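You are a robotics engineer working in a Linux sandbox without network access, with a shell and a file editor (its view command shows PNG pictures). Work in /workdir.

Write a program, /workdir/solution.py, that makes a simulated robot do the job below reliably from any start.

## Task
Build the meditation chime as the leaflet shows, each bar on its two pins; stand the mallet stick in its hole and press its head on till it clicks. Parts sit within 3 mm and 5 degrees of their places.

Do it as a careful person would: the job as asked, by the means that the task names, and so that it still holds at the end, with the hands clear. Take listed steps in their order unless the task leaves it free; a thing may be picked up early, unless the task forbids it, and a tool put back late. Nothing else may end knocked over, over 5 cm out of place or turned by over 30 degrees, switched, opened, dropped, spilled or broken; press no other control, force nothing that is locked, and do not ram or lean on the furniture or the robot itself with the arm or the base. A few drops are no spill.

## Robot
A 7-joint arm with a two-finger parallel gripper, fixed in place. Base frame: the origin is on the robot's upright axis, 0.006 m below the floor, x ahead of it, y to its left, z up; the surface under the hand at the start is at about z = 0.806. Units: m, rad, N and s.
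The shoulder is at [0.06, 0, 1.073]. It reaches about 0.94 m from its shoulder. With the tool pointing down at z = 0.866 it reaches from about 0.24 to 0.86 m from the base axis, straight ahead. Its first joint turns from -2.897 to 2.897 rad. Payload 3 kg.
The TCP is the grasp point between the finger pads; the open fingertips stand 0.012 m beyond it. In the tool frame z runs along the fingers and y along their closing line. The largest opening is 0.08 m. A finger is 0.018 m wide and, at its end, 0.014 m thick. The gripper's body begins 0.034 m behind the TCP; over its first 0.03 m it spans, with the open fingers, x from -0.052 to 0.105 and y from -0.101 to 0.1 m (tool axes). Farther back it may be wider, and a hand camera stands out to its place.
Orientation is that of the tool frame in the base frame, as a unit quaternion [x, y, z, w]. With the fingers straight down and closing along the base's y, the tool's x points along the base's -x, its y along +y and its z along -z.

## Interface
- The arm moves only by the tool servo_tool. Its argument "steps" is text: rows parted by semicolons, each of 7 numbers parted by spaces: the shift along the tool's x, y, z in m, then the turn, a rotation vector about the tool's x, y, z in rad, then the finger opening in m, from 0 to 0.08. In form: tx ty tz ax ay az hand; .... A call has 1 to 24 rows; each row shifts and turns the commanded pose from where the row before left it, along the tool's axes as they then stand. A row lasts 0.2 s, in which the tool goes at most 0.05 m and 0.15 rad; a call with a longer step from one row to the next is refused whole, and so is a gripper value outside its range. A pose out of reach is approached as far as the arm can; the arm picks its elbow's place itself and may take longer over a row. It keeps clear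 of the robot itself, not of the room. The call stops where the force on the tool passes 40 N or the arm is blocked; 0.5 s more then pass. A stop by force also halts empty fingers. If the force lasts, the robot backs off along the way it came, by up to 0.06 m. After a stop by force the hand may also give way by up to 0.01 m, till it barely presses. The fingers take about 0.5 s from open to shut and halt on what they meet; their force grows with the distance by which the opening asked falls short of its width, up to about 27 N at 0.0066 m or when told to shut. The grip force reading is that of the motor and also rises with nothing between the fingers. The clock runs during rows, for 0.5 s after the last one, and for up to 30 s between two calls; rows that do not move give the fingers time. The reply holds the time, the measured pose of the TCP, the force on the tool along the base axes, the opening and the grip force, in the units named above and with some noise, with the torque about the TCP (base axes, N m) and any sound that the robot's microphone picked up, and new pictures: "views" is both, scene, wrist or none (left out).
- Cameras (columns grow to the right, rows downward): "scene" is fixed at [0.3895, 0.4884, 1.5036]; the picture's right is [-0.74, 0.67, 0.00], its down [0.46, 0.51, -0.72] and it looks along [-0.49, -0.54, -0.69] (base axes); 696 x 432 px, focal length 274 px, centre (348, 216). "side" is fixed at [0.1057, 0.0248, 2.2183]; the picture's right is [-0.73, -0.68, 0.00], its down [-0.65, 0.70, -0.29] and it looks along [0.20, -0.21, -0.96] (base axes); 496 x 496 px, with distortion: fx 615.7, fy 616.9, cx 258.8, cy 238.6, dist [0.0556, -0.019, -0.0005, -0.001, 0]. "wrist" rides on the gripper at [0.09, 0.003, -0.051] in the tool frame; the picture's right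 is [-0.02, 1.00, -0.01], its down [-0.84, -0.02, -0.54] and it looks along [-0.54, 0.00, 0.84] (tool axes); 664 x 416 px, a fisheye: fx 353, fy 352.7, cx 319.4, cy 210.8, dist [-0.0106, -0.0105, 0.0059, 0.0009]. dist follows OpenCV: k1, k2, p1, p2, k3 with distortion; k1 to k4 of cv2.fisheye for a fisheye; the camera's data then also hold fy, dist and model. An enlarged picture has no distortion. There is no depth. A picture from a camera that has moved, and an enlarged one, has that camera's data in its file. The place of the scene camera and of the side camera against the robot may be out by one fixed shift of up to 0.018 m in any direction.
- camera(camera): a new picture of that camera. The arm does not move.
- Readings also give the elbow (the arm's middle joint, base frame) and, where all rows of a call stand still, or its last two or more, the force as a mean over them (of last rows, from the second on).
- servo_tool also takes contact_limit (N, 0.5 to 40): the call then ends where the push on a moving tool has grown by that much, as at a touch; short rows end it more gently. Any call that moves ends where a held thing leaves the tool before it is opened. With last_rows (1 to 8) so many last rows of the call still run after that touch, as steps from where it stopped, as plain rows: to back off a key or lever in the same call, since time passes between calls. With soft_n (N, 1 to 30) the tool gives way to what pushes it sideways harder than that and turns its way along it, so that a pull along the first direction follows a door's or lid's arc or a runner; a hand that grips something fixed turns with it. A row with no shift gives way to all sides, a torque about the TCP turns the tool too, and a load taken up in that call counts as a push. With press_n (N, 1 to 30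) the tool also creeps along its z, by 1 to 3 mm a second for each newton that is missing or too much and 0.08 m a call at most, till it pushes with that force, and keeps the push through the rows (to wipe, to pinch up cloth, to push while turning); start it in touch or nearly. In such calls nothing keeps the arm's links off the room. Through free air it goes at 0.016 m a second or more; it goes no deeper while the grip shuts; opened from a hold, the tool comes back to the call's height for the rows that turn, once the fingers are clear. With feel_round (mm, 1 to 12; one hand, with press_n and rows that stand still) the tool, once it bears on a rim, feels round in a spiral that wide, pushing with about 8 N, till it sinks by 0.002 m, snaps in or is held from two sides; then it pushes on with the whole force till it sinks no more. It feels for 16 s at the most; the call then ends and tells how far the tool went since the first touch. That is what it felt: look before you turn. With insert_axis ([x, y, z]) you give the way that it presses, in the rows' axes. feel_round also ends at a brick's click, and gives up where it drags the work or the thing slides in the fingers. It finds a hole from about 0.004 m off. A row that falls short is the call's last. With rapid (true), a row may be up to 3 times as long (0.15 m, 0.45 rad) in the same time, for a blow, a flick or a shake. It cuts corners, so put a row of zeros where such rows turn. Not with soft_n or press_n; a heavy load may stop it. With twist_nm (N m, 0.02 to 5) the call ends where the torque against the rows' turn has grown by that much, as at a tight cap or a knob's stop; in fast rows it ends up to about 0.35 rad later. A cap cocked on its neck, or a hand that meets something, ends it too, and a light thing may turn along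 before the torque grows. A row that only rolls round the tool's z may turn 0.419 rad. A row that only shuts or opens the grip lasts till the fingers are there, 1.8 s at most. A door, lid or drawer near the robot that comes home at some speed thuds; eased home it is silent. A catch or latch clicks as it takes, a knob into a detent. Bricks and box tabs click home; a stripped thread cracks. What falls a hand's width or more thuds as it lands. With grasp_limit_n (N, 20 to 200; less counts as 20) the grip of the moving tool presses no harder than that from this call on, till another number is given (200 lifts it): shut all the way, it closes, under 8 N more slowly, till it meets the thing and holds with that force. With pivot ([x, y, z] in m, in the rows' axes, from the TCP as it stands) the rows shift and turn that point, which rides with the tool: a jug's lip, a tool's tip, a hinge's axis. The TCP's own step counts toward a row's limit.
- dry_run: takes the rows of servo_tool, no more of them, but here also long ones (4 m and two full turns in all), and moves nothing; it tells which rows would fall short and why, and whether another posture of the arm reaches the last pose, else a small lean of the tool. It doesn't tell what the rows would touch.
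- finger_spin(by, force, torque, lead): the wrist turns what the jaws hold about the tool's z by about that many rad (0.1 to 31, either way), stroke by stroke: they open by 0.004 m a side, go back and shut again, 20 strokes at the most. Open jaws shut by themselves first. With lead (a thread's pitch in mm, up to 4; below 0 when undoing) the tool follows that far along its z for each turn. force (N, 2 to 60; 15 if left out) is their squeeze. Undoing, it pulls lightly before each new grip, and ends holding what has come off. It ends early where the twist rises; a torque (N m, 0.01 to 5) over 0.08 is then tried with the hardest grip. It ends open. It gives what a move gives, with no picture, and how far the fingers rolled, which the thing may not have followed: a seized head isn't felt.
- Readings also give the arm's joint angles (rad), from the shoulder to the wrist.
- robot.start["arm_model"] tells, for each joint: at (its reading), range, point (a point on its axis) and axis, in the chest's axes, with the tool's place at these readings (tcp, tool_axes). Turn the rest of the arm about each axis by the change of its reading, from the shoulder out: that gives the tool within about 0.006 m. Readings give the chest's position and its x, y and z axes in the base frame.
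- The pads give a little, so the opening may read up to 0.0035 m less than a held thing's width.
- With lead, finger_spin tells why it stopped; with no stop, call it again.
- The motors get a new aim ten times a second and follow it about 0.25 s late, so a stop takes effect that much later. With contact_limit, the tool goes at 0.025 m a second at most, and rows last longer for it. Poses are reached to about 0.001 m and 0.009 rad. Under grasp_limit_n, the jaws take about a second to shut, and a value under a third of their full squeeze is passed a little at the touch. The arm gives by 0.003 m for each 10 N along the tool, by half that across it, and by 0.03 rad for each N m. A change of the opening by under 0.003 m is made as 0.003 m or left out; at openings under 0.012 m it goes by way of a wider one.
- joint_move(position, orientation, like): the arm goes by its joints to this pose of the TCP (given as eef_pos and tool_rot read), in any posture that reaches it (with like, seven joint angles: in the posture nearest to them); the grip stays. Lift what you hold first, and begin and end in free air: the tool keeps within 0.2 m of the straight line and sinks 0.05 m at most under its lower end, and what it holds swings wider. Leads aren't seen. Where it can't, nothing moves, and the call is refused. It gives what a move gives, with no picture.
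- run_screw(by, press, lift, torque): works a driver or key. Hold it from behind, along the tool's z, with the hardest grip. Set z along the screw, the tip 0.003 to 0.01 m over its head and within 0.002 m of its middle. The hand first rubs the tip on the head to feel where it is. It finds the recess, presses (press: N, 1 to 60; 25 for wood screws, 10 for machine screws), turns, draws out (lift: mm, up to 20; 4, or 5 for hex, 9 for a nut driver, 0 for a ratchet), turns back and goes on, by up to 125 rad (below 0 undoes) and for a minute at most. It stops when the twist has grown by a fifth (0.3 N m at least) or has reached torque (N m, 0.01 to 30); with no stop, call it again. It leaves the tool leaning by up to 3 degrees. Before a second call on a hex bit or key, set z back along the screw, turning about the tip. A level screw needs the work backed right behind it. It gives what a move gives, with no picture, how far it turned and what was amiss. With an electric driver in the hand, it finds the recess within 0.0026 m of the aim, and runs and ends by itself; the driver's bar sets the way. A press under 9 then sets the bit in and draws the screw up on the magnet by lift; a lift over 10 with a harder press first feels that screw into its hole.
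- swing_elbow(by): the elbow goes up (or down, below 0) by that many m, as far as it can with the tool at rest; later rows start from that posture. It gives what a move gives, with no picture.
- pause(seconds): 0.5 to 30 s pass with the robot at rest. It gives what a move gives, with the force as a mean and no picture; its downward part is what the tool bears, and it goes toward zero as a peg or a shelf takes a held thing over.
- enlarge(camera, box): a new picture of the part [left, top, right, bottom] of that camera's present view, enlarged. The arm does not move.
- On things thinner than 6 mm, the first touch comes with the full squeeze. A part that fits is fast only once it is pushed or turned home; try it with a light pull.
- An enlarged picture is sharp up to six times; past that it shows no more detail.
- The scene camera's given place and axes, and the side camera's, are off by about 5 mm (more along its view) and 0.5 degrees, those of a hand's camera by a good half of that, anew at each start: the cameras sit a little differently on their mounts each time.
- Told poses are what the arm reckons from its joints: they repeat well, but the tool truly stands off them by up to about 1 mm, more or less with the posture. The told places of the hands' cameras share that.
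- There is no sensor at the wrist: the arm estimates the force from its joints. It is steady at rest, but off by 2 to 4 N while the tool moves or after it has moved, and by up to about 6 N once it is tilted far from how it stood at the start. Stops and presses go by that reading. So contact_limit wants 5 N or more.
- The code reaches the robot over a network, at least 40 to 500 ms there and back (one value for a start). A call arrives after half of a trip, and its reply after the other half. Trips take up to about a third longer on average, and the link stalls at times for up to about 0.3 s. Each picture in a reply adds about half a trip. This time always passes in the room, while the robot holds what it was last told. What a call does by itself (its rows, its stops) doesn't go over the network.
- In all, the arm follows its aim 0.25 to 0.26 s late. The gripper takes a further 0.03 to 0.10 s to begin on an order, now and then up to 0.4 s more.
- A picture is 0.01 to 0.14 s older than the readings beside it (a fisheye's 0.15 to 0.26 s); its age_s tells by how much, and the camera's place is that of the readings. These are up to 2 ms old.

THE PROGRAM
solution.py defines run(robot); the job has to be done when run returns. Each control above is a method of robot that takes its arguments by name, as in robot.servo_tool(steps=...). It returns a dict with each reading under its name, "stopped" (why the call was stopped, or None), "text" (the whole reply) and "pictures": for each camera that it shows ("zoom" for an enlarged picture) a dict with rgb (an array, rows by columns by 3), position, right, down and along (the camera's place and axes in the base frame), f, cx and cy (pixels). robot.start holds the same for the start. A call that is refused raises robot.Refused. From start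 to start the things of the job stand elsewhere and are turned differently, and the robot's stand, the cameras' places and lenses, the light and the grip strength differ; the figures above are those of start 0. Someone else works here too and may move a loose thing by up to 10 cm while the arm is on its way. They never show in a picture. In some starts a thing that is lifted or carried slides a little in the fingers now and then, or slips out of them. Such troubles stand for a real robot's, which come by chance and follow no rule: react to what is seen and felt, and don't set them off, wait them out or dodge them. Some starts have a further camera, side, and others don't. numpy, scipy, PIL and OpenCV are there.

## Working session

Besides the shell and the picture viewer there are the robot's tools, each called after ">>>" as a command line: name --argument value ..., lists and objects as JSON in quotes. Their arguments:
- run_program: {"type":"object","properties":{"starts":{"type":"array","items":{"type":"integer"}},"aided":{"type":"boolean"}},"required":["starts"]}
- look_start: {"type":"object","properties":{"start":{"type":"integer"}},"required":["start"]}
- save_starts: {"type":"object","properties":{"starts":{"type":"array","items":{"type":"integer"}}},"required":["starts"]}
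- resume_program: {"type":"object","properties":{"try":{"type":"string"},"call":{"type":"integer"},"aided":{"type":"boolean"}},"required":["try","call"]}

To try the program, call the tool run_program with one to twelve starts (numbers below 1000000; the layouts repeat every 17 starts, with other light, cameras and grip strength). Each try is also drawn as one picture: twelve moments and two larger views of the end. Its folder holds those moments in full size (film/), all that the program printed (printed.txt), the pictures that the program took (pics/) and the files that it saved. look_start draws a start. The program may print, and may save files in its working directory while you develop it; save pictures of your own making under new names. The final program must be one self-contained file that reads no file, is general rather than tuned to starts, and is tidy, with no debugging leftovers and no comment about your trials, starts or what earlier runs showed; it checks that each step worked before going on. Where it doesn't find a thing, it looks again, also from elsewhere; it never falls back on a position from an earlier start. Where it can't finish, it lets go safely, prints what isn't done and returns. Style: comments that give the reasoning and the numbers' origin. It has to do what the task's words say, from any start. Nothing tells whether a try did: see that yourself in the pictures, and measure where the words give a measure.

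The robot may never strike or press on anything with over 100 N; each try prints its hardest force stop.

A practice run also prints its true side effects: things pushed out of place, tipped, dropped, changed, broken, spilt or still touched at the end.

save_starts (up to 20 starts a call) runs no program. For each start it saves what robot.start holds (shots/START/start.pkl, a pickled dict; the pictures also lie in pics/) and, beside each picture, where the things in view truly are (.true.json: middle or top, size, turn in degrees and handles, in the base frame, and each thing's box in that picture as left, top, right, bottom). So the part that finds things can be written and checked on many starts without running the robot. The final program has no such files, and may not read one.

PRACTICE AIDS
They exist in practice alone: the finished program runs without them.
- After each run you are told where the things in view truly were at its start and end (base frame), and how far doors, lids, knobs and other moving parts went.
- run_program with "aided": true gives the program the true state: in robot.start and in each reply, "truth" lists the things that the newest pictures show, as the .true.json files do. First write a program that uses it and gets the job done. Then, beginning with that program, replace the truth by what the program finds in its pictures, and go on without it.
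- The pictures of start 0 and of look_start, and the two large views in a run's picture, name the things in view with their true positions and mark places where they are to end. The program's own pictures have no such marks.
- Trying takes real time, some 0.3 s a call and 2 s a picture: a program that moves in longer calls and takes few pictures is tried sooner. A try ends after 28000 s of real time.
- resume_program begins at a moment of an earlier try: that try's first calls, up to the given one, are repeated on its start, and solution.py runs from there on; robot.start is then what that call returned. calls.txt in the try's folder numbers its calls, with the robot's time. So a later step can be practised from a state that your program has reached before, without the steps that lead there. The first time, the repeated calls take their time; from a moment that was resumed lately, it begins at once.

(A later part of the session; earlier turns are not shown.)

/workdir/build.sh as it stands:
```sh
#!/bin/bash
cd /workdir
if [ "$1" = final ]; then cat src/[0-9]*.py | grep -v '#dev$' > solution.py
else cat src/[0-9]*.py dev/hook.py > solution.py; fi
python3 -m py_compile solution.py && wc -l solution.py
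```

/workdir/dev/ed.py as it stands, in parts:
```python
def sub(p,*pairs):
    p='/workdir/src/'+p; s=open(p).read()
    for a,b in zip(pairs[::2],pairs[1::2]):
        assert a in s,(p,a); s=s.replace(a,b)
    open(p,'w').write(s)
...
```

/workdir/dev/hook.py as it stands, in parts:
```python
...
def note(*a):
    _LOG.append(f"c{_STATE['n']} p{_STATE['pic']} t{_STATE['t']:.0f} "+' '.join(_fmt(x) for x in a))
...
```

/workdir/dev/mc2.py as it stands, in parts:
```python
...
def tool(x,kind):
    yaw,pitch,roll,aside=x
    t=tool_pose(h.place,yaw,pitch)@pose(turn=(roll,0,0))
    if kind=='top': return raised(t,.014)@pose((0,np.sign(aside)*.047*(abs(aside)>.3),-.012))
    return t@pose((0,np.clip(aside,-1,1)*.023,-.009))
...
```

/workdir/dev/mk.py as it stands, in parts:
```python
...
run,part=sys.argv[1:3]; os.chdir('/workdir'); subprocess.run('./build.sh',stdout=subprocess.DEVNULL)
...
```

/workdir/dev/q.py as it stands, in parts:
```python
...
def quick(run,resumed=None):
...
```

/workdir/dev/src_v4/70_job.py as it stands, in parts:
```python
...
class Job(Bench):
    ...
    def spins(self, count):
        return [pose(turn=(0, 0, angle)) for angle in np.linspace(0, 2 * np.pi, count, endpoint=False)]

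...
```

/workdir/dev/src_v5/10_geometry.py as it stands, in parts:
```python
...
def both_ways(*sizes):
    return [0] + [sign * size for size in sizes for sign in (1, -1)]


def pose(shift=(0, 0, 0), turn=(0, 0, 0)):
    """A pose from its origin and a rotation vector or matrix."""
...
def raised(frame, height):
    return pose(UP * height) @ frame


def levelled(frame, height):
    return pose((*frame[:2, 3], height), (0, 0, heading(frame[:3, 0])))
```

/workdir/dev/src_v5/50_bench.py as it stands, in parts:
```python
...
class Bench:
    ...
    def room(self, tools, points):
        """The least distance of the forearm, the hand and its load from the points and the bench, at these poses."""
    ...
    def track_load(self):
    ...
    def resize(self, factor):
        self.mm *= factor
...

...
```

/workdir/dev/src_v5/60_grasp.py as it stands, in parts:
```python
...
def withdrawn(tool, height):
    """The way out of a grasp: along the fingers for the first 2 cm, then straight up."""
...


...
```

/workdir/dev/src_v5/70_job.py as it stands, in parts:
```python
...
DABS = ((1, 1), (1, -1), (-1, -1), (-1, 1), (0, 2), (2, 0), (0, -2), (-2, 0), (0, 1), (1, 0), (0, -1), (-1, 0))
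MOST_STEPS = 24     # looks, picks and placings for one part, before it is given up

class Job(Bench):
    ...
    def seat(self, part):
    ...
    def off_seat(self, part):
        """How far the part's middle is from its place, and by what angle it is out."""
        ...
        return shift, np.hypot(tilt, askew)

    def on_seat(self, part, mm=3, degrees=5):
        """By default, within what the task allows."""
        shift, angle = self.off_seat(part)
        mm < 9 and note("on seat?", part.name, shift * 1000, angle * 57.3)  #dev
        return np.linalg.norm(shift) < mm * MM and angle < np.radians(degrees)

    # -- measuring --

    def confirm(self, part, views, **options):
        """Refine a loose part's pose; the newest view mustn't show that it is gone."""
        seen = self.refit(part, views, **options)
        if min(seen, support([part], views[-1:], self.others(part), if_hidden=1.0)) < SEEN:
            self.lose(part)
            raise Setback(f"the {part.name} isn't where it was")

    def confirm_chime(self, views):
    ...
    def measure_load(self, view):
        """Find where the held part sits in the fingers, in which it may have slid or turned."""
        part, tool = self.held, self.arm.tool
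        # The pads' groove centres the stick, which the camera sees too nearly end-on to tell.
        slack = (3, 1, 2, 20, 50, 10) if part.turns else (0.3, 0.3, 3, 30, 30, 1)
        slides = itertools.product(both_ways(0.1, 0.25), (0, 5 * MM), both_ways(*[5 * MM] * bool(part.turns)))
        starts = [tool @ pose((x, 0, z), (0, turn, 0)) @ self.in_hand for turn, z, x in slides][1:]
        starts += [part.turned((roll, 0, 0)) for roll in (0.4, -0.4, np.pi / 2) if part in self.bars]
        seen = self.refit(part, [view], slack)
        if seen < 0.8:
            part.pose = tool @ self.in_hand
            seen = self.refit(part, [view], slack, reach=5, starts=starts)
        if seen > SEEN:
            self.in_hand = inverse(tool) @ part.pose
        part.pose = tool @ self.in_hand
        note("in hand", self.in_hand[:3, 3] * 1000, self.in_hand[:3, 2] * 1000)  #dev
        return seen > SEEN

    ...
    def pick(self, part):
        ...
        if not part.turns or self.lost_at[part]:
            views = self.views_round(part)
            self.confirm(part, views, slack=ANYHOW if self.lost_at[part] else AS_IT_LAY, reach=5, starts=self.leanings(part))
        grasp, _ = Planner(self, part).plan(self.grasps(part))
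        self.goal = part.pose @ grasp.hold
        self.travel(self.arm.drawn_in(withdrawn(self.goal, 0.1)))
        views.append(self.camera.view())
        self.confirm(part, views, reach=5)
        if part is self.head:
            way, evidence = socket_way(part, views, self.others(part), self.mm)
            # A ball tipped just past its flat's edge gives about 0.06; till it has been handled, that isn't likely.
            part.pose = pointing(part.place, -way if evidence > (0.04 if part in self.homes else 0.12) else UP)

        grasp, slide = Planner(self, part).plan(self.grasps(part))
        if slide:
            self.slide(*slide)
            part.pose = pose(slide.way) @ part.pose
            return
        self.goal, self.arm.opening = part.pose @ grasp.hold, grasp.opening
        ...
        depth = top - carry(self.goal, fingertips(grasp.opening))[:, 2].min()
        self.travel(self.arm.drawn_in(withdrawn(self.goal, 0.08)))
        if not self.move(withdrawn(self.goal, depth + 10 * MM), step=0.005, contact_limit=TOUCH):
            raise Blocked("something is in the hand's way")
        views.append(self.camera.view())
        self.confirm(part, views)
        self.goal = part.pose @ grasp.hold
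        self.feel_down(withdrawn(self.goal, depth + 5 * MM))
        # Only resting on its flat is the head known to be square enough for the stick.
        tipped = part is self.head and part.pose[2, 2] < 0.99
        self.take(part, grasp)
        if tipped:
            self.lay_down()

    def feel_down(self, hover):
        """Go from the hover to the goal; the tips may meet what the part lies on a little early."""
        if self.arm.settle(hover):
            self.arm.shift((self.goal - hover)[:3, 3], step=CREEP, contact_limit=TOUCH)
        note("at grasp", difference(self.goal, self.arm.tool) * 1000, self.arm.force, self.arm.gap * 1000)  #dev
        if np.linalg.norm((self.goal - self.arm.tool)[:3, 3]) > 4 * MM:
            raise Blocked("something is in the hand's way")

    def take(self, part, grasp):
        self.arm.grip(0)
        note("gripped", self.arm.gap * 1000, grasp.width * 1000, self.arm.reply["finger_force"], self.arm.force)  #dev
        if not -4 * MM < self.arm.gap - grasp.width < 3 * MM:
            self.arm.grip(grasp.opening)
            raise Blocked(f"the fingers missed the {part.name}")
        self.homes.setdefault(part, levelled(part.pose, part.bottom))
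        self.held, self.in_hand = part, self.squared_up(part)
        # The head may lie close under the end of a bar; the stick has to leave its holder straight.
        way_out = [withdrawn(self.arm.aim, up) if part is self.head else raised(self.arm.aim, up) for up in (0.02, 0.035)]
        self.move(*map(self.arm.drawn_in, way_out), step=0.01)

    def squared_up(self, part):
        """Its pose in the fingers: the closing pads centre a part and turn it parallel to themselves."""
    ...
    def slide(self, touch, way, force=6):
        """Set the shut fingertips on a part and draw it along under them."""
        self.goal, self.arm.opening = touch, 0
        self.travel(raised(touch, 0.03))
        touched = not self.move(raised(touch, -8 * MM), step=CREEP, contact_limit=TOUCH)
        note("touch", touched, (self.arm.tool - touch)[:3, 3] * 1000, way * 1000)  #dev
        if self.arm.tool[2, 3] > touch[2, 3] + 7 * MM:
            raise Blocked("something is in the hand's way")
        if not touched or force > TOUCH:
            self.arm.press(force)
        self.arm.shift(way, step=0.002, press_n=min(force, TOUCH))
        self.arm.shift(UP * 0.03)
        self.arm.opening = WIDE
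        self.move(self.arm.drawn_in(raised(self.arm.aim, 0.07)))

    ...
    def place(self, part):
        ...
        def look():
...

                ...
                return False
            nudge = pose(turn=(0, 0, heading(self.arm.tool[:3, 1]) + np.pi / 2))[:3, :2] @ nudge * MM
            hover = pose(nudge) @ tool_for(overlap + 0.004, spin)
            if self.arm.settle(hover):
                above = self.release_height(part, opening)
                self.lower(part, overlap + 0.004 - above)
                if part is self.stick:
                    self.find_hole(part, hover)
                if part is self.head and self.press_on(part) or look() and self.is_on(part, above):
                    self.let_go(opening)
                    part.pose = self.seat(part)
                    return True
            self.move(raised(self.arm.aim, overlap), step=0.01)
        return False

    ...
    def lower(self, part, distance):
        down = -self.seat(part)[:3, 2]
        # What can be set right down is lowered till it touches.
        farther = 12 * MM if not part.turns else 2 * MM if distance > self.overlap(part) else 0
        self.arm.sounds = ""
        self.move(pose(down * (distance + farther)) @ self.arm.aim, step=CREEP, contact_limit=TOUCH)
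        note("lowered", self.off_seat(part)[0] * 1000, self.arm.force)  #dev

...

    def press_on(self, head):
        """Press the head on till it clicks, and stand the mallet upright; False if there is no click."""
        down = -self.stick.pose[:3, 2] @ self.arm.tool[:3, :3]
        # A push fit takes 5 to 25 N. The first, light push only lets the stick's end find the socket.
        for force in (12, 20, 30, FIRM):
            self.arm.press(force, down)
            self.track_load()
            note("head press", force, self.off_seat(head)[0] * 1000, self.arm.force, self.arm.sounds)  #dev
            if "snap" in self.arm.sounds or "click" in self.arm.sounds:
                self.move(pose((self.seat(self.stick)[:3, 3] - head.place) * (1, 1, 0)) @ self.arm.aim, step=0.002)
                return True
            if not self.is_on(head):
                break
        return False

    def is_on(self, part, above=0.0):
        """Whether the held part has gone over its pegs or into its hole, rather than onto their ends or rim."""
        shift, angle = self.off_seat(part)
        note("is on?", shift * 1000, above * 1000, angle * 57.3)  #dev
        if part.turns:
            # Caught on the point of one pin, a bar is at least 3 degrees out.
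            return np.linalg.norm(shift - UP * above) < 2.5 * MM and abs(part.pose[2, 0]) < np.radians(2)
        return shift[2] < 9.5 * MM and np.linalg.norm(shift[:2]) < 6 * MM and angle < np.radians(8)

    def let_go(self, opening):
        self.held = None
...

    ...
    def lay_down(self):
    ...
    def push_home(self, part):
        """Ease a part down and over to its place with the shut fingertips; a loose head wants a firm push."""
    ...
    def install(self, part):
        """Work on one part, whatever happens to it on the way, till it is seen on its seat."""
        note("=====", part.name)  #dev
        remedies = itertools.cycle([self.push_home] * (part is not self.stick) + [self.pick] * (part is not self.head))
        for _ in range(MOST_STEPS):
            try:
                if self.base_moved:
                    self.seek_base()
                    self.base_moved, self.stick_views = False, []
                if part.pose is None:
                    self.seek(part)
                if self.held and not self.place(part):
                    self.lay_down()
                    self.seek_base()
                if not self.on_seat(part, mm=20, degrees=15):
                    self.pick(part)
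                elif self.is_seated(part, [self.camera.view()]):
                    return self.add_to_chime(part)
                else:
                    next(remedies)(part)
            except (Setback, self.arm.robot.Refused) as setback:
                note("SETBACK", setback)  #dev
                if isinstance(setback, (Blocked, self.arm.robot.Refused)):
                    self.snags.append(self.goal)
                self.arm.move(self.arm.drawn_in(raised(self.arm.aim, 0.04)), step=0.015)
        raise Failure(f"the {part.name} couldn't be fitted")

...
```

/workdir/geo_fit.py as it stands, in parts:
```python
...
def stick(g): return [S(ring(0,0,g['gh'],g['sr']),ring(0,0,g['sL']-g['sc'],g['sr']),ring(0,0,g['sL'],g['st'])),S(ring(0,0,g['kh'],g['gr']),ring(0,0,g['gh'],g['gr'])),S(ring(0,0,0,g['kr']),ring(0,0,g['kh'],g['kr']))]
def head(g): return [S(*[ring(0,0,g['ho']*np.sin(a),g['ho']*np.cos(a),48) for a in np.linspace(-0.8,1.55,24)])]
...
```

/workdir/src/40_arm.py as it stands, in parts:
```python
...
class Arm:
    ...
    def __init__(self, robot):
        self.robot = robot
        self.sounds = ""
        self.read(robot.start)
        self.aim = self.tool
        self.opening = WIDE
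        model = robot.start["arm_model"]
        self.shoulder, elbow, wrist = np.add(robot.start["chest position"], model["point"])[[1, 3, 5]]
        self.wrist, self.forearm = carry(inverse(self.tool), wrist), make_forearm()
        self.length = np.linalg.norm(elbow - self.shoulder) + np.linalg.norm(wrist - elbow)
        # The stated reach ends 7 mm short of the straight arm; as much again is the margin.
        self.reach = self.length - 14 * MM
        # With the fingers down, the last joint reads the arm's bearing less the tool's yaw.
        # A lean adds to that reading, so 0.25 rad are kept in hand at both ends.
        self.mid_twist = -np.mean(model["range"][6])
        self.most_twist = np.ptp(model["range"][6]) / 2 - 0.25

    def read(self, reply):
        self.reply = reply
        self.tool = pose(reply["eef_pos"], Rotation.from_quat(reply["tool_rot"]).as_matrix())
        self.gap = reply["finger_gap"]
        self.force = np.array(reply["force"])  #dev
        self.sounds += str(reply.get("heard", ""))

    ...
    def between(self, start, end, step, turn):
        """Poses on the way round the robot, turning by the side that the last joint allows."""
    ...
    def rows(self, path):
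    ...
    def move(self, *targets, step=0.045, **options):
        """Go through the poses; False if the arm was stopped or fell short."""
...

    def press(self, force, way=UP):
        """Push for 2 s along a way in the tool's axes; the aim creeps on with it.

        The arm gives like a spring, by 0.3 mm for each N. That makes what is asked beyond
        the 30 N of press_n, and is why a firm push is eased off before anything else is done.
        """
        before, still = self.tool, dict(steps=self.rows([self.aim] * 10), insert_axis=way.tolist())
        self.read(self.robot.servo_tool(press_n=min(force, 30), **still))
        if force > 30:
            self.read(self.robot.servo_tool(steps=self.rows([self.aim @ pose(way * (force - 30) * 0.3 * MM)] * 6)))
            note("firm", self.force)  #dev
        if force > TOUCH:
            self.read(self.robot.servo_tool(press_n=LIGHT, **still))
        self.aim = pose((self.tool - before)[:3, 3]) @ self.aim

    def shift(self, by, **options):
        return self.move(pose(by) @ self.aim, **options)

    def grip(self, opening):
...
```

```bash
cd /workdir && cat dev/ed.py && cat dev/x_shift.py && python3 - <<'E'
import sys; sys.path.insert(0,'dev')
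from ed import *
between('40_arm.py','    def press(self, force, way=UP):','    def shift(self','''    def press(self, way, pushes, enough=lambda: False):
        """Push along a way with one force and lean after another, 2 s each; the aim creeps on with the tool.

        The arm gives like a spring, by 0.3 mm for each N. That makes what is asked beyond
        the 30 N of press_n, and is why a firm push is eased off before anything else is done.
        """
        def push(force, target):
            path = self.between(self.aim, target, MM, 0.04) + [target] * 9
            axis = way @ self.aim[:3, :3]
            self.read(self.robot.servo_tool(steps=self.rows(path[:10]), press_n=force, insert_axis=axis.tolist()))
            self.aim = path[9]

        before, straight = self.tool, self.aim
        for force, lean in pushes:
            push(min(force, 30), pose(straight[:3, 3], lean) @ pose(turn=straight[:3, :3]))
            if enough():
                break
        if force > 30:
            self.read(self.robot.servo_tool(steps=self.rows([pose(way * (force - 30) * 0.3 * MM) @ self.aim] * 6)))
            note("firm", self.force)  #dev
        if force > TOUCH:
            push(LIGHT, self.aim)
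        self.aim = pose((self.tool - before)[:3, 3]) @ self.aim

''')
sub('40_arm.py','        self.sounds = ""\n','        self.heard_click = False\n',
 '        self.sounds += str(reply.get("heard", ""))','        self.heard_click |= any(sound in str(reply.get("heard")) for sound in ("click", "snap"))')
between('70_job.py','    def press_on(self, head):','    def is_on(self','''    def press_on(self, head):
        """Press the head on till it clicks, and stand the mallet upright; False if there is no click."""
        def enough():
            head.pose = self.arm.tool @ self.in_hand
            note("head press", round(self.arm.force[2]), self.off_seat(head)[0] * 1000, self.arm.heard_click)  #dev
            slides_in_fingers = self.off_seat(head)[0][2] < -4 * MM
            return self.arm.heard_click or slides_in_fingers or not self.is_on(head)

        self.arm.press(-self.stick.pose[:3, 2], HEAD_PUSHES, enough)
        self.track_load()
        if self.arm.heard_click:
            self.move(pose((self.seat(self.stick)[:3, 3] - head.place) * (1, 1, 0)) @ self.arm.aim, step=0.002)
        return self.arm.heard_click

''')
sub('70_job.py','            self.arm.press(force)\n','            self.arm.press(touch[:3, 2], [(force, STRAIGHT)])\n',
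'        self.arm.sounds = ""\n','        if part is self.head:\n            self.arm.heard_click = False\n',
'MOST_STEPS = 24','''# A push fit takes 5 to 25 N; the first, light push only lets the stick's end find the socket. The head jams if
# it is over 6 degrees askew, which a ball doesn't show, so the hand then rocks in a spiral that widens by 4 a turn.
STRAIGHT = (0, 0, 0)
ROCKING = [(0.05 + 0.009 * step) * spin[:3, 0] for step, spin in enumerate(spins(8) * 3)]
HEAD_PUSHES = [(12, STRAIGHT), (20, STRAIGHT), *itertools.product((23, 30), [STRAIGHT, *ROCKING]), (30, STRAIGHT)]
MOST_STEPS = 24''',
'''        tipped = part is self.head and part.pose[2, 2] < 0.99
''','''        tipped = part is self.head and (part.pose[2, 2] < 0.99 or self.near_seat(part))
''',
'''                if not self.on_seat(part, mm=20, degrees=15):''','''                if not self.near_seat(part):''',
'''    # -- measuring --
''','''    def near_seat(self, part):
        return self.on_seat(part, mm=20, degrees=15)

    # -- measuring --
''',
'''[self.push_home] * (part is not self.stick) + [self.pick] * (part is not self.head))''','''[self.pick] if part is self.stick else [self.push_home, self.pick])''',
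'''                else:
                    next(remedies)(part)''','''                elif part is self.head and self.arm.heard_click:
                    self.push_home(part)    # lifted now, it would take the stick along
                else:
                    next(remedies)(part)''')
E
python3 - <<'E'
exec(open('/workdir/dev/q.py').read())
for r in ('036_start209','036_start215','023_start30'): quick(r)
E
python3 dev/mk.py 036_start215 head x_shift.py 'BASE={};LOOSE={}'; ./P 036_start215 100 101
```

```text
def sub(p,*pairs):
    p='/workdir/src/'+p; s=open(p).read()
    for a,b in zip(pairs[::2],pairs[1::2]):
        assert a in s,(p,a); s=s.replace(a,b)
    open(p,'w').write(s)
def between(p,a,b,new):
    p='/workdir/src/'+p; s=open(p).read(); i=s.index(a); j=s.index(b,i+1) if b else len(s)
    open(p,'w').write(s[:i]+new+s[j:])

# shift the believed pose of the base / of a part, as if it had been moved
_in=Job.install; _DONE=set()
def _in2(self,part):
    k=part.name.split()[0]
    if part in self.built: return
    if k not in _DONE:
        _DONE.add(k)
        if k in BASE: x,y,a=BASE[k]; place_parts(self.built,self.base.pose@pose((x*MM,y*MM,0),(0,0,np.radians(a))))
        if k in LOOSE: x,y,a=LOOSE[k]; part.pose=part.pose@pose((x*MM,y*MM,0),(0,0,np.radians(a)))
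    _in(self,part)
Job.install=_in2
BASE={'red':(20,-25,6),'yellow':(34,0,0),'teal':(6,-7,2),'white':(-60,50,20),'stick':(-34,0,0),'head':(10,45,-5)}
LOOSE={'orange':(60,20,20),'blue':(10,12,5),'stick':(50,40,0)}
MOST_STEPS=8
call 311
p100 refit head 0.17 [-0.0 -0.0 0.2 -0.0 -0.0 -0.0] 
p100 refit head 0.76 [0.4 -1.9 12.0 241.2 65.7 0.5] 
p100 in hand [-2.6 0.2 -7.3] [-151.2 -2.1 -988.5]
p100 chime 0.87 [-0.1 0.1 0.0 -0.0 1.1 0.6] 
p100 refit stick 0.75 [-0.8 -1.1 1.5 -0.6 -1.9 -9.6] 
p100 is on? [1.7 -1.4 5.8] 0.00 0.00
p101 travel at 314.24
p101 off aim [0.7 1.1 2.0 3.8 -5.3 0.1]
```

```bash
cd /workdir && python3 - <<'E'
import sys; sys.path.insert(0,'dev')
from ed import *
sub('70_job.py','''        slides = itertools.product(both_ways(0.1, 0.25), (0, 5 * MM), both_ways(*[5 * MM] * bool(part.turns)))
''','''        turns = [0] if part is self.head else both_ways(0.1, 0.25)
        slides = itertools.product(turns, (0, 5 * MM), [0] if part is self.stick else both_ways(5 * MM))
''')
E
python3 dev/mk.py 036_start215 head x_shift.py 'BASE={};LOOSE={}'; grep -n "p101" runs/036_start215/log.txt | head -3
```

```text
call 311
414:c355 p101 t595 travel at 314.24
415:c357 p101 t602 off aim [0.7 1.1 2.0 3.8 -5.3 0.1]
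```

>>> resume_program --try "036_start215" --call 311

```text
start 215: the program ran to its end; ended at 616 s after 56 calls; force stops 0; side effects: none; picture: runs/042_start215/film.png
truly, at the start (base frame, m): chime base middle [0.34, 0.431, 0.818], turned -44.0 degrees; pin bridge middle [0.462, 0.503, 0.818], turned 130.0 degrees; pin bridge middle [0.475, 0.549, 0.818], turned 133.0 degrees; chime bar middle [0.521, 0.194, 0.814], turned 112.0 degrees; chime bar middle [0.123, 0.62, 0.814], turned 152.0 degrees; chime bar middle [0.495, 0.236, 0.814], turned -57.0 degrees; chime bar middle [0.154, 0.58, 0.814], turned -43.0 degrees; chime bar middle [0.074, 0.638, 0.814], turned -34.0 degrees; chime bar middle [0.578, 0.062, 0.814], turned 129.0 degrees; chime bar middle [0.016, 0.671, 0.814], turned -3.0 degrees; chime bar middle [0.539, 0.12, 0.814], turned -72.0 degrees; mallet stick middle [0.598, 0.396, 0.876], turned 14.0 degrees; mallet head middle [0.316, 0.821, 0.806], turned -34.0 degrees; bar board middle [0.086, 0.639, 0.802], turned -35.0 degrees; yoga block middle [0.19, 0.888, 0.907], turned -60.0 degrees
truly, at the end (base frame, m): chime base middle [0.34, 0.431, 0.818], turned -44.0 degrees; pin bridge middle [0.306, 0.416, 0.847], turned 139.0 degrees; pin bridge middle [0.355, 0.466, 0.847], turned 133.0 degrees; chime bar middle [0.246, 0.524, 0.854], turned 136.0 degrees; chime bar middle [0.27, 0.5, 0.854], turned 136.0 degrees; chime bar middle [0.293, 0.477, 0.854], turned -44.0 degrees; chime bar middle [0.317, 0.453, 0.854], turned -44.0 degrees; chime bar middle [0.343, 0.429, 0.854], turned -44.0 degrees; chime bar middle [0.367, 0.406, 0.854], turned 136.0 degrees; chime bar middle [0.392, 0.381, 0.854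], turned -44.0 degrees; chime bar middle [0.416, 0.358, 0.854], turned -44.0 degrees; mallet stick middle [0.444, 0.331, 0.879], turned 33.0 degrees; mallet head middle [0.443, 0.332, 0.956], turned -76.0 degrees; add key middle [0.656, 0.266, 0.852], slid to -0.0 (shut 0.0, open 0.002); bridge board middle [0.479, 0.53, 0.807], turned -49.0 degrees; bar board middle [0.537, 0.148, 0.802], turned -58.0 degrees
truly, parts that move: start key slides from 0 (shut) to 2 (open) mm: -0 at the start, -0 to -0 on the way, -0 at the end; clear key slides from 0 (shut) to 2 (open) mm: -0 at the start, -0 to -0 on the way, -0 at the end; middle bench drawer slides from 0 (shut) to 360 (open) mm: 39.5 at the start, 39.5 to 39.5 on the way, 39.5 at the end; mat spray trigger turns from 0 (shut) to 20 (open) degrees: -0 at the start, -0 to -0 on the way, -0 at the end; add key slides from 0 (shut) to 2 (open) mm: -0 at the start, -0 to -0 on the way, -0 at the end
The chime is built, and the mallet stands in its hole with its head on.
```

```bash
cd /workdir && ./S 042_start215 | cut -c1-300; grep -n "p177" runs/036_start209/log.txt | head -1; cat > dev/x_on.py <<'E'

_sv0=Job.survey
def _sv1(j):
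    _sv0(j); j.homes[j.head]=levelled(j.head.pose,j.head.bottom); j.head.pose=j.seat(j.head)
Job.survey=_sv1
E
python3 dev/mk.py 036_start215 head x_shift.py x_on.py 'BASE={};LOOSE={}'
```

```text
#042_start215
p0 head: g94 L P12 P19 P17 =1.3
p11 review: =0.9 =0.7 =1.2 =1.5 =1.1 =0.8 =0.8 =0.4 =1.0
717:c669 p177 t1406 travel at 314.93
call 311
```

>>> resume_program --try "036_start215" --call 355

```text
start 215: the program ran to its end; ended at 1045 s after 192 calls; force stops 0; side effects: none; picture: runs/043_start215/film.png
truly, at the start (base frame, m): chime base middle [0.34, 0.431, 0.818], turned -44.0 degrees; pin bridge middle [0.462, 0.503, 0.818], turned 130.0 degrees; pin bridge middle [0.475, 0.549, 0.818], turned 133.0 degrees; chime bar middle [0.521, 0.194, 0.814], turned 112.0 degrees; chime bar middle [0.123, 0.62, 0.814], turned 152.0 degrees; chime bar middle [0.495, 0.236, 0.814], turned -57.0 degrees; chime bar middle [0.154, 0.58, 0.814], turned -43.0 degrees; chime bar middle [0.074, 0.638, 0.814], turned -34.0 degrees; chime bar middle [0.578, 0.062, 0.814], turned 129.0 degrees; chime bar middle [0.016, 0.671, 0.814], turned -3.0 degrees; chime bar middle [0.539, 0.12, 0.814], turned -72.0 degrees; mallet stick middle [0.598, 0.396, 0.876], turned 14.0 degrees; mallet head middle [0.316, 0.821, 0.806], turned -34.0 degrees; bar board middle [0.086, 0.639, 0.802], turned -35.0 degrees; yoga block middle [0.19, 0.888, 0.907], turned -60.0 degrees
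truly, at the end (base frame, m): chime base middle [0.34, 0.432, 0.818], turned -44.0 degrees; pin bridge middle [0.306, 0.416, 0.847], turned 139.0 degrees; pin bridge middle [0.355, 0.466, 0.847], turned 133.0 degrees; chime bar middle [0.246, 0.524, 0.854], turned 136.0 degrees; chime bar middle [0.27, 0.5, 0.854], turned 136.0 degrees; chime bar middle [0.293, 0.477, 0.854], turned -44.0 degrees; chime bar middle [0.317, 0.453, 0.854], turned -44.0 degrees; chime bar middle [0.343, 0.429, 0.854], turned -44.0 degrees; chime bar middle [0.367, 0.406, 0.854], turned 136.0 degrees; chime bar middle [0.392, 0.381, 0.854], turned -44.0 degrees; chime bar middle [0.416, 0.359, 0.854], turned -42.0 degrees; mallet stick middle [0.418, 0.614, 0.807], turned 11.0 degrees; mallet head middle [0.497, 0.497, 0.814], turned -158.0 degrees; mat spray trigger middle [0.762, 0.438, 0.974], turned to -0.0 degrees (shut 0.0, open 20.0); bridge board middle [0.479, 0.53, 0.807], turned -49.0 degrees; chime leaflet middle [0.596, 0.681, 0.926], turned -48.0 degrees
truly, parts that move: add key slides from 0 (shut) to 2 (open) mm: -0 at the start, -0 to -0 on the way, -0 at the end; start key slides from 0 (shut) to 2 (open) mm: -0 at the start, -0 to -0 on the way, -0 at the end; mat spray trigger turns from 0 (shut) to 20 (open) degrees: -0 at the start, -0 to -0 on the way, -0 at the end; middle bench drawer slides from 0 (shut) to 360 (open) mm: 39.5 at the start, 39.5 to 39.5 on the way, 39.5 at the end
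Stopped: the head couldn't be fitted. Not in place: head.
```

```bash
cd /workdir && ./S 043_start215 | cut -c1-400; python3 dev/mk.py 036_start209 head x_shift.py x_on.py 'BASE={};LOOSE={}'
```

```text
#043_start215
p0 head: =9.7 slidep4 =12.8 g1 layp13 !p16:head isn't hea+ sock80/133 g61 layp24 sock10/83 g48 layp29 !p29:head slipped hea+ g1 L P0 !p44:head isn't hea? hea+ g82 layp52
call 582
```

>>> resume_program --try "036_start209" --call 669

```text
start 209: the program ran to its end; ended at 1583 s after 75 calls; force stops 7, the hardest at 153 N; side effects: none; picture: runs/044_start209/film.png
truly, at the start (base frame, m): chime base middle [0.411, 0.385, 0.82], turned -45.0 degrees; pin bridge middle [0.518, 0.459, 0.821], turned 131.0 degrees; pin bridge middle [0.554, 0.522, 0.821], turned 130.0 degrees; chime bar middle [0.169, 0.593, 0.816], turned 132.0 degrees; chime bar middle [0.08, 0.692, 0.816], turned 136.0 degrees; chime bar middle [0.595, 0.173, 0.816], turned 134.0 degrees; chime bar middle [0.678, 0.061, 0.816], turned -47.0 degrees; chime bar middle [0.554, 0.212, 0.816], turned 151.0 degrees; chime bar middle [0.64, 0.124, 0.816], turned 145.0 degrees; chime bar middle [0.206, 0.543, 0.816], turned 131.0 degrees; chime bar middle [0.147, 0.655, 0.816], turned -65.0 degrees; mallet stick middle [0.637, 0.351, 0.879], turned 18.0 degrees; mallet head middle [0.427, 0.801, 0.808], turned 95.0 degrees; bar board middle [0.155, 0.621, 0.804], turned -49.0 degrees
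truly, at the end (base frame, m): chime base middle [0.411, 0.385, 0.82], turned -45.0 degrees; pin bridge middle [0.376, 0.369, 0.85], turned 138.0 degrees; pin bridge middle [0.427, 0.42, 0.85], turned 132.0 degrees; chime bar middle [0.317, 0.48, 0.857], turned 135.0 degrees; chime bar middle [0.34, 0.455, 0.857], turned 135.0 degrees; chime bar middle [0.365, 0.431, 0.857], turned 135.0 degrees; chime bar middle [0.39, 0.406, 0.857], turned -45.0 degrees; chime bar middle [0.414, 0.382, 0.857], turned 135.0 degrees; chime bar middle [0.438, 0.358, 0.857], turned 135.0 degrees; chime bar middle [0.462, 0.334, 0.857], turned 135.0 degrees; chime bar middle [0.486, 0.31, 0.857], turned -44.0 degrees; mallet stick middle [0.472, 0.482, 0.81], turned 73.0 degrees; mallet head middle [0.394, 0.511, 0.809], turned 24.0 degrees; chime leaflet middle [0.663, 0.664, 0.928], turned -47.0 degrees; bridge board middle [0.544, 0.491, 0.81], turned -51.0 degrees; mat spray trigger middle [0.932, 0.388, 0.976], turned to -0.0 degrees (shut 0.0, open 20.0)
truly, parts that move: add key slides from 0 (shut) to 2 (open) mm: -0 at the start, -0 to -0 on the way, -0 at the end; start key slides from 0 (shut) to 2 (open) mm: -0 at the start, -0 to -0 on the way, -0 at the end; middle bench drawer slides from 0 (shut) to 360 (open) mm: 0 at the start, 0 to 0 on the way, 0 at the end; mat spray trigger turns from 0 (shut) to 20 (open) degrees: -0 at the start, -0 to -0 on the way, -0 at the end
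Stopped: the head couldn't be fitted. Not in place: head.
```

```bash
cd /workdir && ./S 044_start209 | cut -c1-400
```

```text
#044_start209
p0 head: =7.9 slidep4 =7.7 g1 layp13 >p13:force on tool passed its limit at 153 N (r !p13:arm was stopped on its way layp14 >p14:force on tool passed its limit at 67 N (re !p14:arm was stopped on its way layp15 >p15:force on tool passed its limit at 70 N (re !p15:arm was stopped on its way layp16 >p16:force on tool passed its limit at 85 N (re !p16:arm was stopped on its way layp17 >p17:force on t
```

```bash
cd /workdir; ls runs/044_start209/film | head -20 | tr '\n' ' '; python3 - <<'E'
import cv2,glob,numpy as np
F=sorted(glob.glob('/workdir/runs/044_start209/film/*'))
ims=[cv2.imread(f) for f in F[4:8]]; print(ims[0].shape)
cv2.imwrite('/workdir/v/a.png',np.hstack([cv2.resize(i,(400,int(400*i.shape[0]/i.shape[1]))) for i in ims]))
E
./P 044_start209 12 14 | tail -14; sed -n 1,130p src/50_bench.py
```

```text
00_1374s.png 01_1374s.png 02_1448s.png 03_1448s.png 04_1448s.png 05_1448s.png 06_1524s.png 07_1524s.png 08_1524s.png 09_1524s.png 10_1583s.png 11_1583s.png (400, 640, 3)
p13 place cost 0.03
p13 travel at 228.18
p14 refit head 0.46 [-0.3 -0.5 1.5 0.0 -0.0 0.0] 
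p14 refit head 0.46 [-0.3 -0.5 1.5 0.0 -0.0 0.0] 
p14 in hand [0.3 0.0 4.5] [-1.0 -3.9 -1000.0]
p14 chime 0.91 [-1.0 0.3 0.5 0.3 0.5 -3.1] 
p14 refit stick 0.74 [0.1 0.9 -1.0 -5.4 1.8 -32.1] 
p14 lay down -0.34 [-0.0 0.0 10.0]
p14 travel at 228.18
p14   > servo_tool row 12: the force on the tool passed its limit at 67 N (the readings are from after the stop); the commanded pose is
p14 move ended row 12: the force on the tool passed its limit at 67 N (the [0.3 -1.1 -95.0 3.0 -8.4 -0.0] [1.4 -1.3 4.2]
p14 SETBACK the arm was stopped on its way
p14 place cost 0.06
p14 travel at 227.63
# ---------------------------------------------------------------------------
# What lies where, and how the hand gets about without touching it
# ---------------------------------------------------------------------------

class Failure(Exception):
    """The job can't go on as it is."""


class Setback(Failure):
    """A step didn't work out, but may at another try."""


class Blocked(Setback):
    """The hand didn't get where it was going."""


# How far a pose may be off before a fit: three shifts in mm, three turns in mrad.
ON_THE_LEVEL = (5, 5, 1, 2, 2, 30)
AS_IT_LAY = (5, 5, 4, 20, 20, 50)
ANYHOW = (15, 15, 15, 300, 300, 100)

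# A right fit has 0.8 to 1 of its outline on edges, less in shade; a wrong one about 0.4.
SEEN = 0.6


class Bench:
    def __init__(self, robot):
        self.arm = Arm(robot)
        self.camera = Camera(self.arm)
        self.base = make_base()
        self.bridges = [make_bridge(), make_bridge()]
        self.bars = [make_bar(number, colour) for number, colour in enumerate(BAR_PAINTS)]
        self.stick, self.head = make_stick(), make_head()
        self.parts = [self.base, *self.bridges, *self.bars, self.stick, self.head]
        self.built = [self.base]
        self.held, self.in_hand = None, None            # the part in the fingers, and its pose there
        self.lost_at = collections.defaultdict(list)    # where parts went missing
        self.snags = []                                 # tool poses that turned out to be blocked
        self.bump_height = 0.0                          # the highest that the hand has met something unmapped
        self.mm = MM                                    # one model millimetre at this kit's size
        self.level = BENCH_GUESS
        self.clutter = np.zeros((0, 3))                 # points on tall things that aren't parts
        self.boards = np.zeros((0, 3))                  # points on the boards and rails

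    def others(self, *parts):
        return [part for part in self.parts if part.pose is not None and part not in parts]

    # -- getting about --

    def obstacles(self, *without):
        return np.vstack([self.clutter] + [part.skin() for part in self.others(*without)])

    def room(self, tools, points):
        """The least distance of the forearm, the hand and its load from the points and the bench, at these poses."""
        hand = make_hand(WIDE, np.eye(4))
        movers = [(hand, hand.pose)] + [(self.held, self.in_hand)] * (self.held is not None)
        placed = [(part, tool @ offset) for tool in tools for part, offset in movers]
        return min(*(part.distance(points, at).min(initial=1) for part, at in placed),
                   *(carry(at, part.corners)[:, 2].min() - self.level for part, at in placed),
                   *(self.arm.forearm_room(tool, points) for tool in tools))

    def snagged(self, tool):
        """How often a pose like this one, within some 2 cm and 0.3 rad, has been blocked."""
        return sum(np.exp(-np.sum((difference(snag, tool) * (50, 50, 50, 3, 3, 1)) ** 2)) for snag in self.snags)

    def move(self, *targets, **options):
        """Move the arm and keep track of its load; False if it was stopped."""
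        arrived = self.arm.move(*targets, **options)
        self.track_load()
        return arrived

    def track_load(self):
        if self.held:
            self.held.pose = self.arm.tool @ self.in_hand
            # The thinnest part is 8 mm thick, and the opening reads 3.5 mm short at most.
            if self.arm.gap < 3.5 * MM:
                lost, self.held = self.held, None
                self.lose(lost)
                raise Setback(f"the {lost.name} slipped out of the fingers")

    def travel(self, target):
        """Go up, across and down, no higher than it takes to clear everything by 15 mm."""
        self.arm.raise_elbow()
        self.arm.unwind()
        ends, points = (self.arm.aim, target), self.obstacles(self.held)
        for height in max(self.bump_height + 0.05, *(end[2, 3] for end in ends)) + np.arange(0, 0.25, 0.025):
            way = [self.arm.drawn_in(raised(end, height - end[2, 3])) for end in ends]
            if self.room(self.arm.between(*way, 0.02, 0.15), points) > 15 * MM:
                break
        note("travel at", (height - self.level) * 1000)  #dev
        # A fast arm strikes hard, so the way down is felt from where there is less room than that.
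        down = self.arm.between(way[1], target, 0.015, 0.15)
        clear = list(itertools.takewhile(lambda tool: self.room([tool], points) > 15 * MM, down))
        arrived = self.move(*way, *clear[-1:])
        if not arrived and self.arm.reply["stopped"]:
            self.bump_height = max(self.bump_height, self.arm.tool[2, 3])
        if arrived and len(clear) < len(down):
            note("felt down", len(down) - len(clear))  #dev
            arrived = self.move(target, step=0.005, contact_limit=TOUCH)
        if not arrived:
            self.snags.append(target)
            raise Blocked("the arm was stopped on its way")
        self.arm.correct_aim()

    def stand_over(self, point, height, turn=0.0, pitch=0.25):
        """Aim the camera at a point, as nearly from the given side and slant as there is room."""
        points = self.obstacles(self.held)
        options = itertools.product((0, 0.06, 0.12), (turn, turn / 2, 0), (0, 0.15, 0.3, 0.45, 0.6))
        tools = (self.camera.stance(point, height + higher, self.arm.bearing(point) + yaw, pitch - slant)
                 for higher, yaw, slant in options)
        free = (tool for tool in tools
                if self.arm.spare_reach(tool) > 0.02 and self.snagged(tool) < 0.1 and self.room([tool], points) > 20 * MM)
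        for tool in itertools.islice(free, 2):
            with contextlib.suppress(Blocked):
                self.travel(tool)
                return True
        return False

    def three_views(self):
        """Views from here, from 5 cm aside and from 5 cm farther in or out."""
        polar = self.arm.to_polar(self.arm.aim)
        views = [self.camera.view()]
        for change in ((0, 0.05 / polar[0]), (np.copysign(0.05, 0.3 - polar[0]), 0)):
            place = self.arm.from_polar(polar + np.pad(change, (0, 5)))[:3, 3]
            self.move(pose(place, self.arm.aim[:3, :3]))
            views.append(self.camera.view())
        return views

    def views_round(self, part):
        """Close views from two sides, which fix its height and tilt as one can't; the head's socket wants three."""
```

View /workdir/v/a.png

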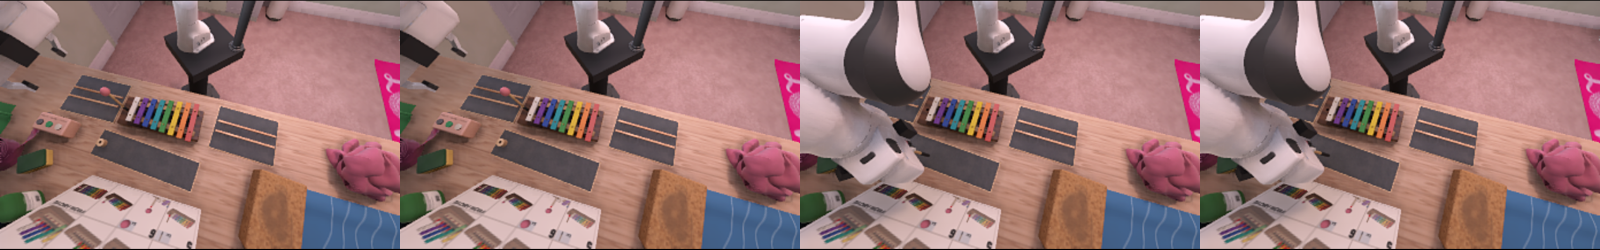

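```bash
cd /workdir && python3 - <<'E'
import sys; sys.path.insert(0,'dev')
from ed import *
between('70_job.py','    def press_on(self, head):','    def is_on(self','''    def press_on(self, head):
        """Press the head on till it clicks, and stand the mallet upright; False if the stick has missed the socket."""
        def in_socket():
            # Beside the socket, the stick keeps the head 13 mm high. Past its place, only the fingers slide on.
            head.pose = self.arm.tool @ self.in_hand
            note("head press", round(self.arm.force[2]), self.off_seat(head)[0] * 1000)  #dev
            return -4 * MM < self.off_seat(head)[0][2] < 9.5 * MM

        down = -self.stick.pose[:3, 2]
        self.arm.press(down, [(12, STRAIGHT)])      # only to let the stick's end find the socket
        if self.arm.heard_click or in_socket():
            self.arm.press(down, HEAD_PUSHES, lambda: not in_socket() or self.arm.heard_click)
            self.track_load()
            self.move(pose((self.seat(self.stick)[:3, 3] - head.place) * (1, 1, 0)) @ self.arm.aim, step=0.002)
            return True
        return False

''')
sub('70_job.py',
'''# A push fit takes 5 to 25 N; the first, light push only lets the stick's end find the socket. The head jams if
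# it is over 6 degrees askew, which a ball doesn't show, so the hand then rocks in a spiral that widens by 4 a turn.
''','''# A push fit takes 5 to 25 N, and from about 28 N on a ball creeps out of a weak grip. The head jams if it is over
# 6 degrees askew, which a ball doesn't show, so the hand then rocks in a spiral that widens by 4 degrees a turn.
''',
'[(12, STRAIGHT), (20, STRAIGHT), *itertools.product((23, 30), [STRAIGHT, *ROCKING]), (30, STRAIGHT)]','[(20, STRAIGHT), *itertools.product((23, 30), [STRAIGHT, *ROCKING, STRAIGHT])]',
'''                elif part is self.head and self.arm.heard_click:
                    self.push_home(part)    # lifted now, it would take the stick along
''','',
'''                if part is self.head and self.press_on(part) or look() and self.is_on(part, above):
''','''                if self.press_on(part) if part is self.head else look() and self.is_on(part, above):
''',
'''    def is_on(self, part, above=0.0):''','''    def is_on(self, part, above):''',
'''        # Only resting on its flat is the head known to be square enough for the stick.
        tipped = part is self.head and (part.pose[2, 2] < 0.99 or self.near_seat(part))
        self.take(part, grasp)
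        if tipped:
            self.lay_down()
''','''        self.take(part, grasp)
        if part is self.head and self.near_seat(part):
            # Even before it clicks, the head would take the stick along; so it is only pressed anew.
            self.press_on(part)
            self.let_go(self.arm.gap + 16 * MM)
            part.pose = self.seat(part)
            return
        # The head may lie close under the end of a bar; the stick has to leave its holder straight.
        way_out = [withdrawn(self.arm.aim, up) if part is self.head else raised(self.arm.aim, up) for up in (0.02, 0.035)]
        self.move(*map(self.arm.drawn_in, way_out), step=0.01)
        # Only resting on its flat is the head known to be square enough for the stick.
        if part is self.head and part.pose[2, 2] < 0.99:
            self.lay_down()
''',
'''self.squared_up(part)
        # The head may lie close under the end of a bar; the stick has to leave its holder straight.
        way_out = [withdrawn(self.arm.aim, up) if part is self.head else raised(self.arm.aim, up) for up in (0.02, 0.035)]
        self.move(*map(self.arm.drawn_in, way_out), step=0.01)
''','''self.squared_up(part)
''')
sub('50_bench.py','''        # A fast arm strikes hard, so the way down is felt from where there is less room than that.
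''','''        # A fast arm strikes hard, so the way down is felt from where there is less room than that,
        # and all the way with the head, under which the stick might hang.
''','''        clear = list(itertools.takewhile(lambda tool: self.room([tool], points) > 15 * MM, down))
''','''        roomy = itertools.takewhile(lambda tool: self.room([tool], points) > 15 * MM, down)
        clear = [] if self.held is self.head else list(roomy)
''')
E
python3 dev/mk.py 036_start209 head x_shift.py x_on.py 'BASE={};LOOSE={}'
```

```text
call 582
```

>>> resume_program --try "036_start209" --call 669

```text
start 209: the program ran to its end; ended at 1902 s after 216 calls; force stops 0; side effects: none; picture: runs/045_start209/film.png
truly, at the start (base frame, m): chime base middle [0.411, 0.385, 0.82], turned -45.0 degrees; pin bridge middle [0.518, 0.459, 0.821], turned 131.0 degrees; pin bridge middle [0.554, 0.522, 0.821], turned 130.0 degrees; chime bar middle [0.169, 0.593, 0.816], turned 132.0 degrees; chime bar middle [0.08, 0.692, 0.816], turned 136.0 degrees; chime bar middle [0.595, 0.173, 0.816], turned 134.0 degrees; chime bar middle [0.678, 0.061, 0.816], turned -47.0 degrees; chime bar middle [0.554, 0.212, 0.816], turned 151.0 degrees; chime bar middle [0.64, 0.124, 0.816], turned 145.0 degrees; chime bar middle [0.206, 0.543, 0.816], turned 131.0 degrees; chime bar middle [0.147, 0.655, 0.816], turned -65.0 degrees; mallet stick middle [0.637, 0.351, 0.879], turned 18.0 degrees; mallet head middle [0.427, 0.801, 0.808], turned 95.0 degrees; bar board middle [0.155, 0.621, 0.804], turned -49.0 degrees
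truly, at the end (base frame, m): chime base middle [0.411, 0.385, 0.82], turned -45.0 degrees; pin bridge middle [0.376, 0.369, 0.85], turned 138.0 degrees; pin bridge middle [0.427, 0.42, 0.85], turned 132.0 degrees; chime bar middle [0.317, 0.48, 0.857], turned 135.0 degrees; chime bar middle [0.34, 0.455, 0.857], turned 135.0 degrees; chime bar middle [0.365, 0.431, 0.857], turned 135.0 degrees; chime bar middle [0.389, 0.406, 0.857], turned -45.0 degrees; chime bar middle [0.414, 0.382, 0.857], turned 135.0 degrees; chime bar middle [0.438, 0.358, 0.857], turned 135.0 degrees; chime bar middle [0.462, 0.334, 0.857], turned 135.0 degrees; chime bar middle [0.486, 0.309, 0.857], turned -45.0 degrees; mallet stick middle [0.515, 0.282, 0.882], turned 13.0 degrees; mallet head middle [0.515, 0.282, 0.959], turned 56.0 degrees; bridge board middle [0.544, 0.491, 0.81], turned -51.0 degrees; bar board middle [0.616, 0.127, 0.804], turned -47.0 degrees; add key middle [0.756, 0.229, 0.855], slid to -0.0 (shut 0.0, open 0.002)
truly, parts that move: add key slides from 0 (shut) to 2 (open) mm: -0 at the start, -0 to -0 on the way, -0 at the end; start key slides from 0 (shut) to 2 (open) mm: -0 at the start, -0 to -0 on the way, -0 at the end; middle bench drawer slides from 0 (shut) to 360 (open) mm: 0 at the start, 0 to 0 on the way, 0 at the end
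The chime is built, and the mallet stands in its hole with its head on.
```

```bash
cd /workdir && ./S 045_start209 | cut -c1-400; python3 dev/mk.py 036_start215 head x_shift.py x_on.py 'BASE={};LOOSE={}'
```

```text
#045_start209
p0 head: =7.7 slidep4 =7.9 g1 P5 P20 P24 P23 P22 P23 P22 P23 P23 P23 P23 P22 P23 P23 P23 P22 P23 P23 P23 P22 >p13:{'heard': 'pop'} [1.6, -1.1, 6.5] 0.03 >p13:{'heard': 'thud'} [2.0, -0.9, 1.5] 0.04 !p17:head isn't hea? hea+ sock77/146 g105 layp25 sock82/136 g67 layp30 sock14/86 g38 layp35 g1 L P5 P18 P23 =1.3
p46 review: =0.5 =0.9 =0.5 =0.5 =0.6 =0.7 =0.7 =0.6 =0.9
call 311
```

>>> resume_program --try "036_start215" --call 355

```text
start 215: the program ran to its end; ended at 1121 s after 220 calls; force stops 0; side effects: none; picture: runs/046_start215/film.png
truly, at the start (base frame, m): chime base middle [0.34, 0.431, 0.818], turned -44.0 degrees; pin bridge middle [0.462, 0.503, 0.818], turned 130.0 degrees; pin bridge middle [0.475, 0.549, 0.818], turned 133.0 degrees; chime bar middle [0.521, 0.194, 0.814], turned 112.0 degrees; chime bar middle [0.123, 0.62, 0.814], turned 152.0 degrees; chime bar middle [0.495, 0.236, 0.814], turned -57.0 degrees; chime bar middle [0.154, 0.58, 0.814], turned -43.0 degrees; chime bar middle [0.074, 0.638, 0.814], turned -34.0 degrees; chime bar middle [0.578, 0.062, 0.814], turned 129.0 degrees; chime bar middle [0.016, 0.671, 0.814], turned -3.0 degrees; chime bar middle [0.539, 0.12, 0.814], turned -72.0 degrees; mallet stick middle [0.598, 0.396, 0.876], turned 14.0 degrees; mallet head middle [0.316, 0.821, 0.806], turned -34.0 degrees; bar board middle [0.086, 0.639, 0.802], turned -35.0 degrees; yoga block middle [0.19, 0.888, 0.907], turned -60.0 degrees
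truly, at the end (base frame, m): chime base middle [0.332, 0.419, 0.818], turned -50.0 degrees; pin bridge middle [0.296, 0.407, 0.847], turned 133.0 degrees; pin bridge middle [0.35, 0.453, 0.847], turned 127.0 degrees; chime bar middle [0.248, 0.521, 0.854], turned 130.0 degrees; chime bar middle [0.27, 0.495, 0.854], turned 131.0 degrees; chime bar middle [0.29, 0.469, 0.854], turned -50.0 degrees; chime bar middle [0.312, 0.443, 0.854], turned -50.0 degrees; chime bar middle [0.335, 0.417, 0.854], turned -50.0 degrees; chime bar middle [0.356, 0.391, 0.854], turned 130.0 degrees; chime bar middle [0.378, 0.365, 0.854], turned -50.0 degrees; chime bar middle [0.4, 0.34, 0.854], turned -50.0 degrees; mallet stick middle [0.424, 0.308, 0.879], turned 52.0 degrees; mallet head middle [0.415, 0.579, 0.814], turned -71.0 degrees; chime leaflet middle [0.596, 0.681, 0.926], turned -48.0 degrees; bridge board middle [0.479, 0.53, 0.807], turned -49.0 degrees; mat spray trigger middle [0.762, 0.438, 0.974], turned to -0.0 degrees (shut 0.0, open 20.0)
truly, parts that move: add key slides from 0 (shut) to 2 (open) mm: -0 at the start, -0 to -0 on the way, -0 at the end; start key slides from 0 (shut) to 2 (open) mm: -0 at the start, -0 to -0 on the way, -0 at the end; mat spray trigger turns from 0 (shut) to 20 (open) degrees: -0 at the start, -0 to -0 on the way, -0 at the end; middle bench drawer slides from 0 (shut) to 360 (open) mm: 39.5 at the start, 39.5 to 39.5 on the way, 39.5 at the end
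Stopped: the head couldn't be fitted. Not in place: head.
```

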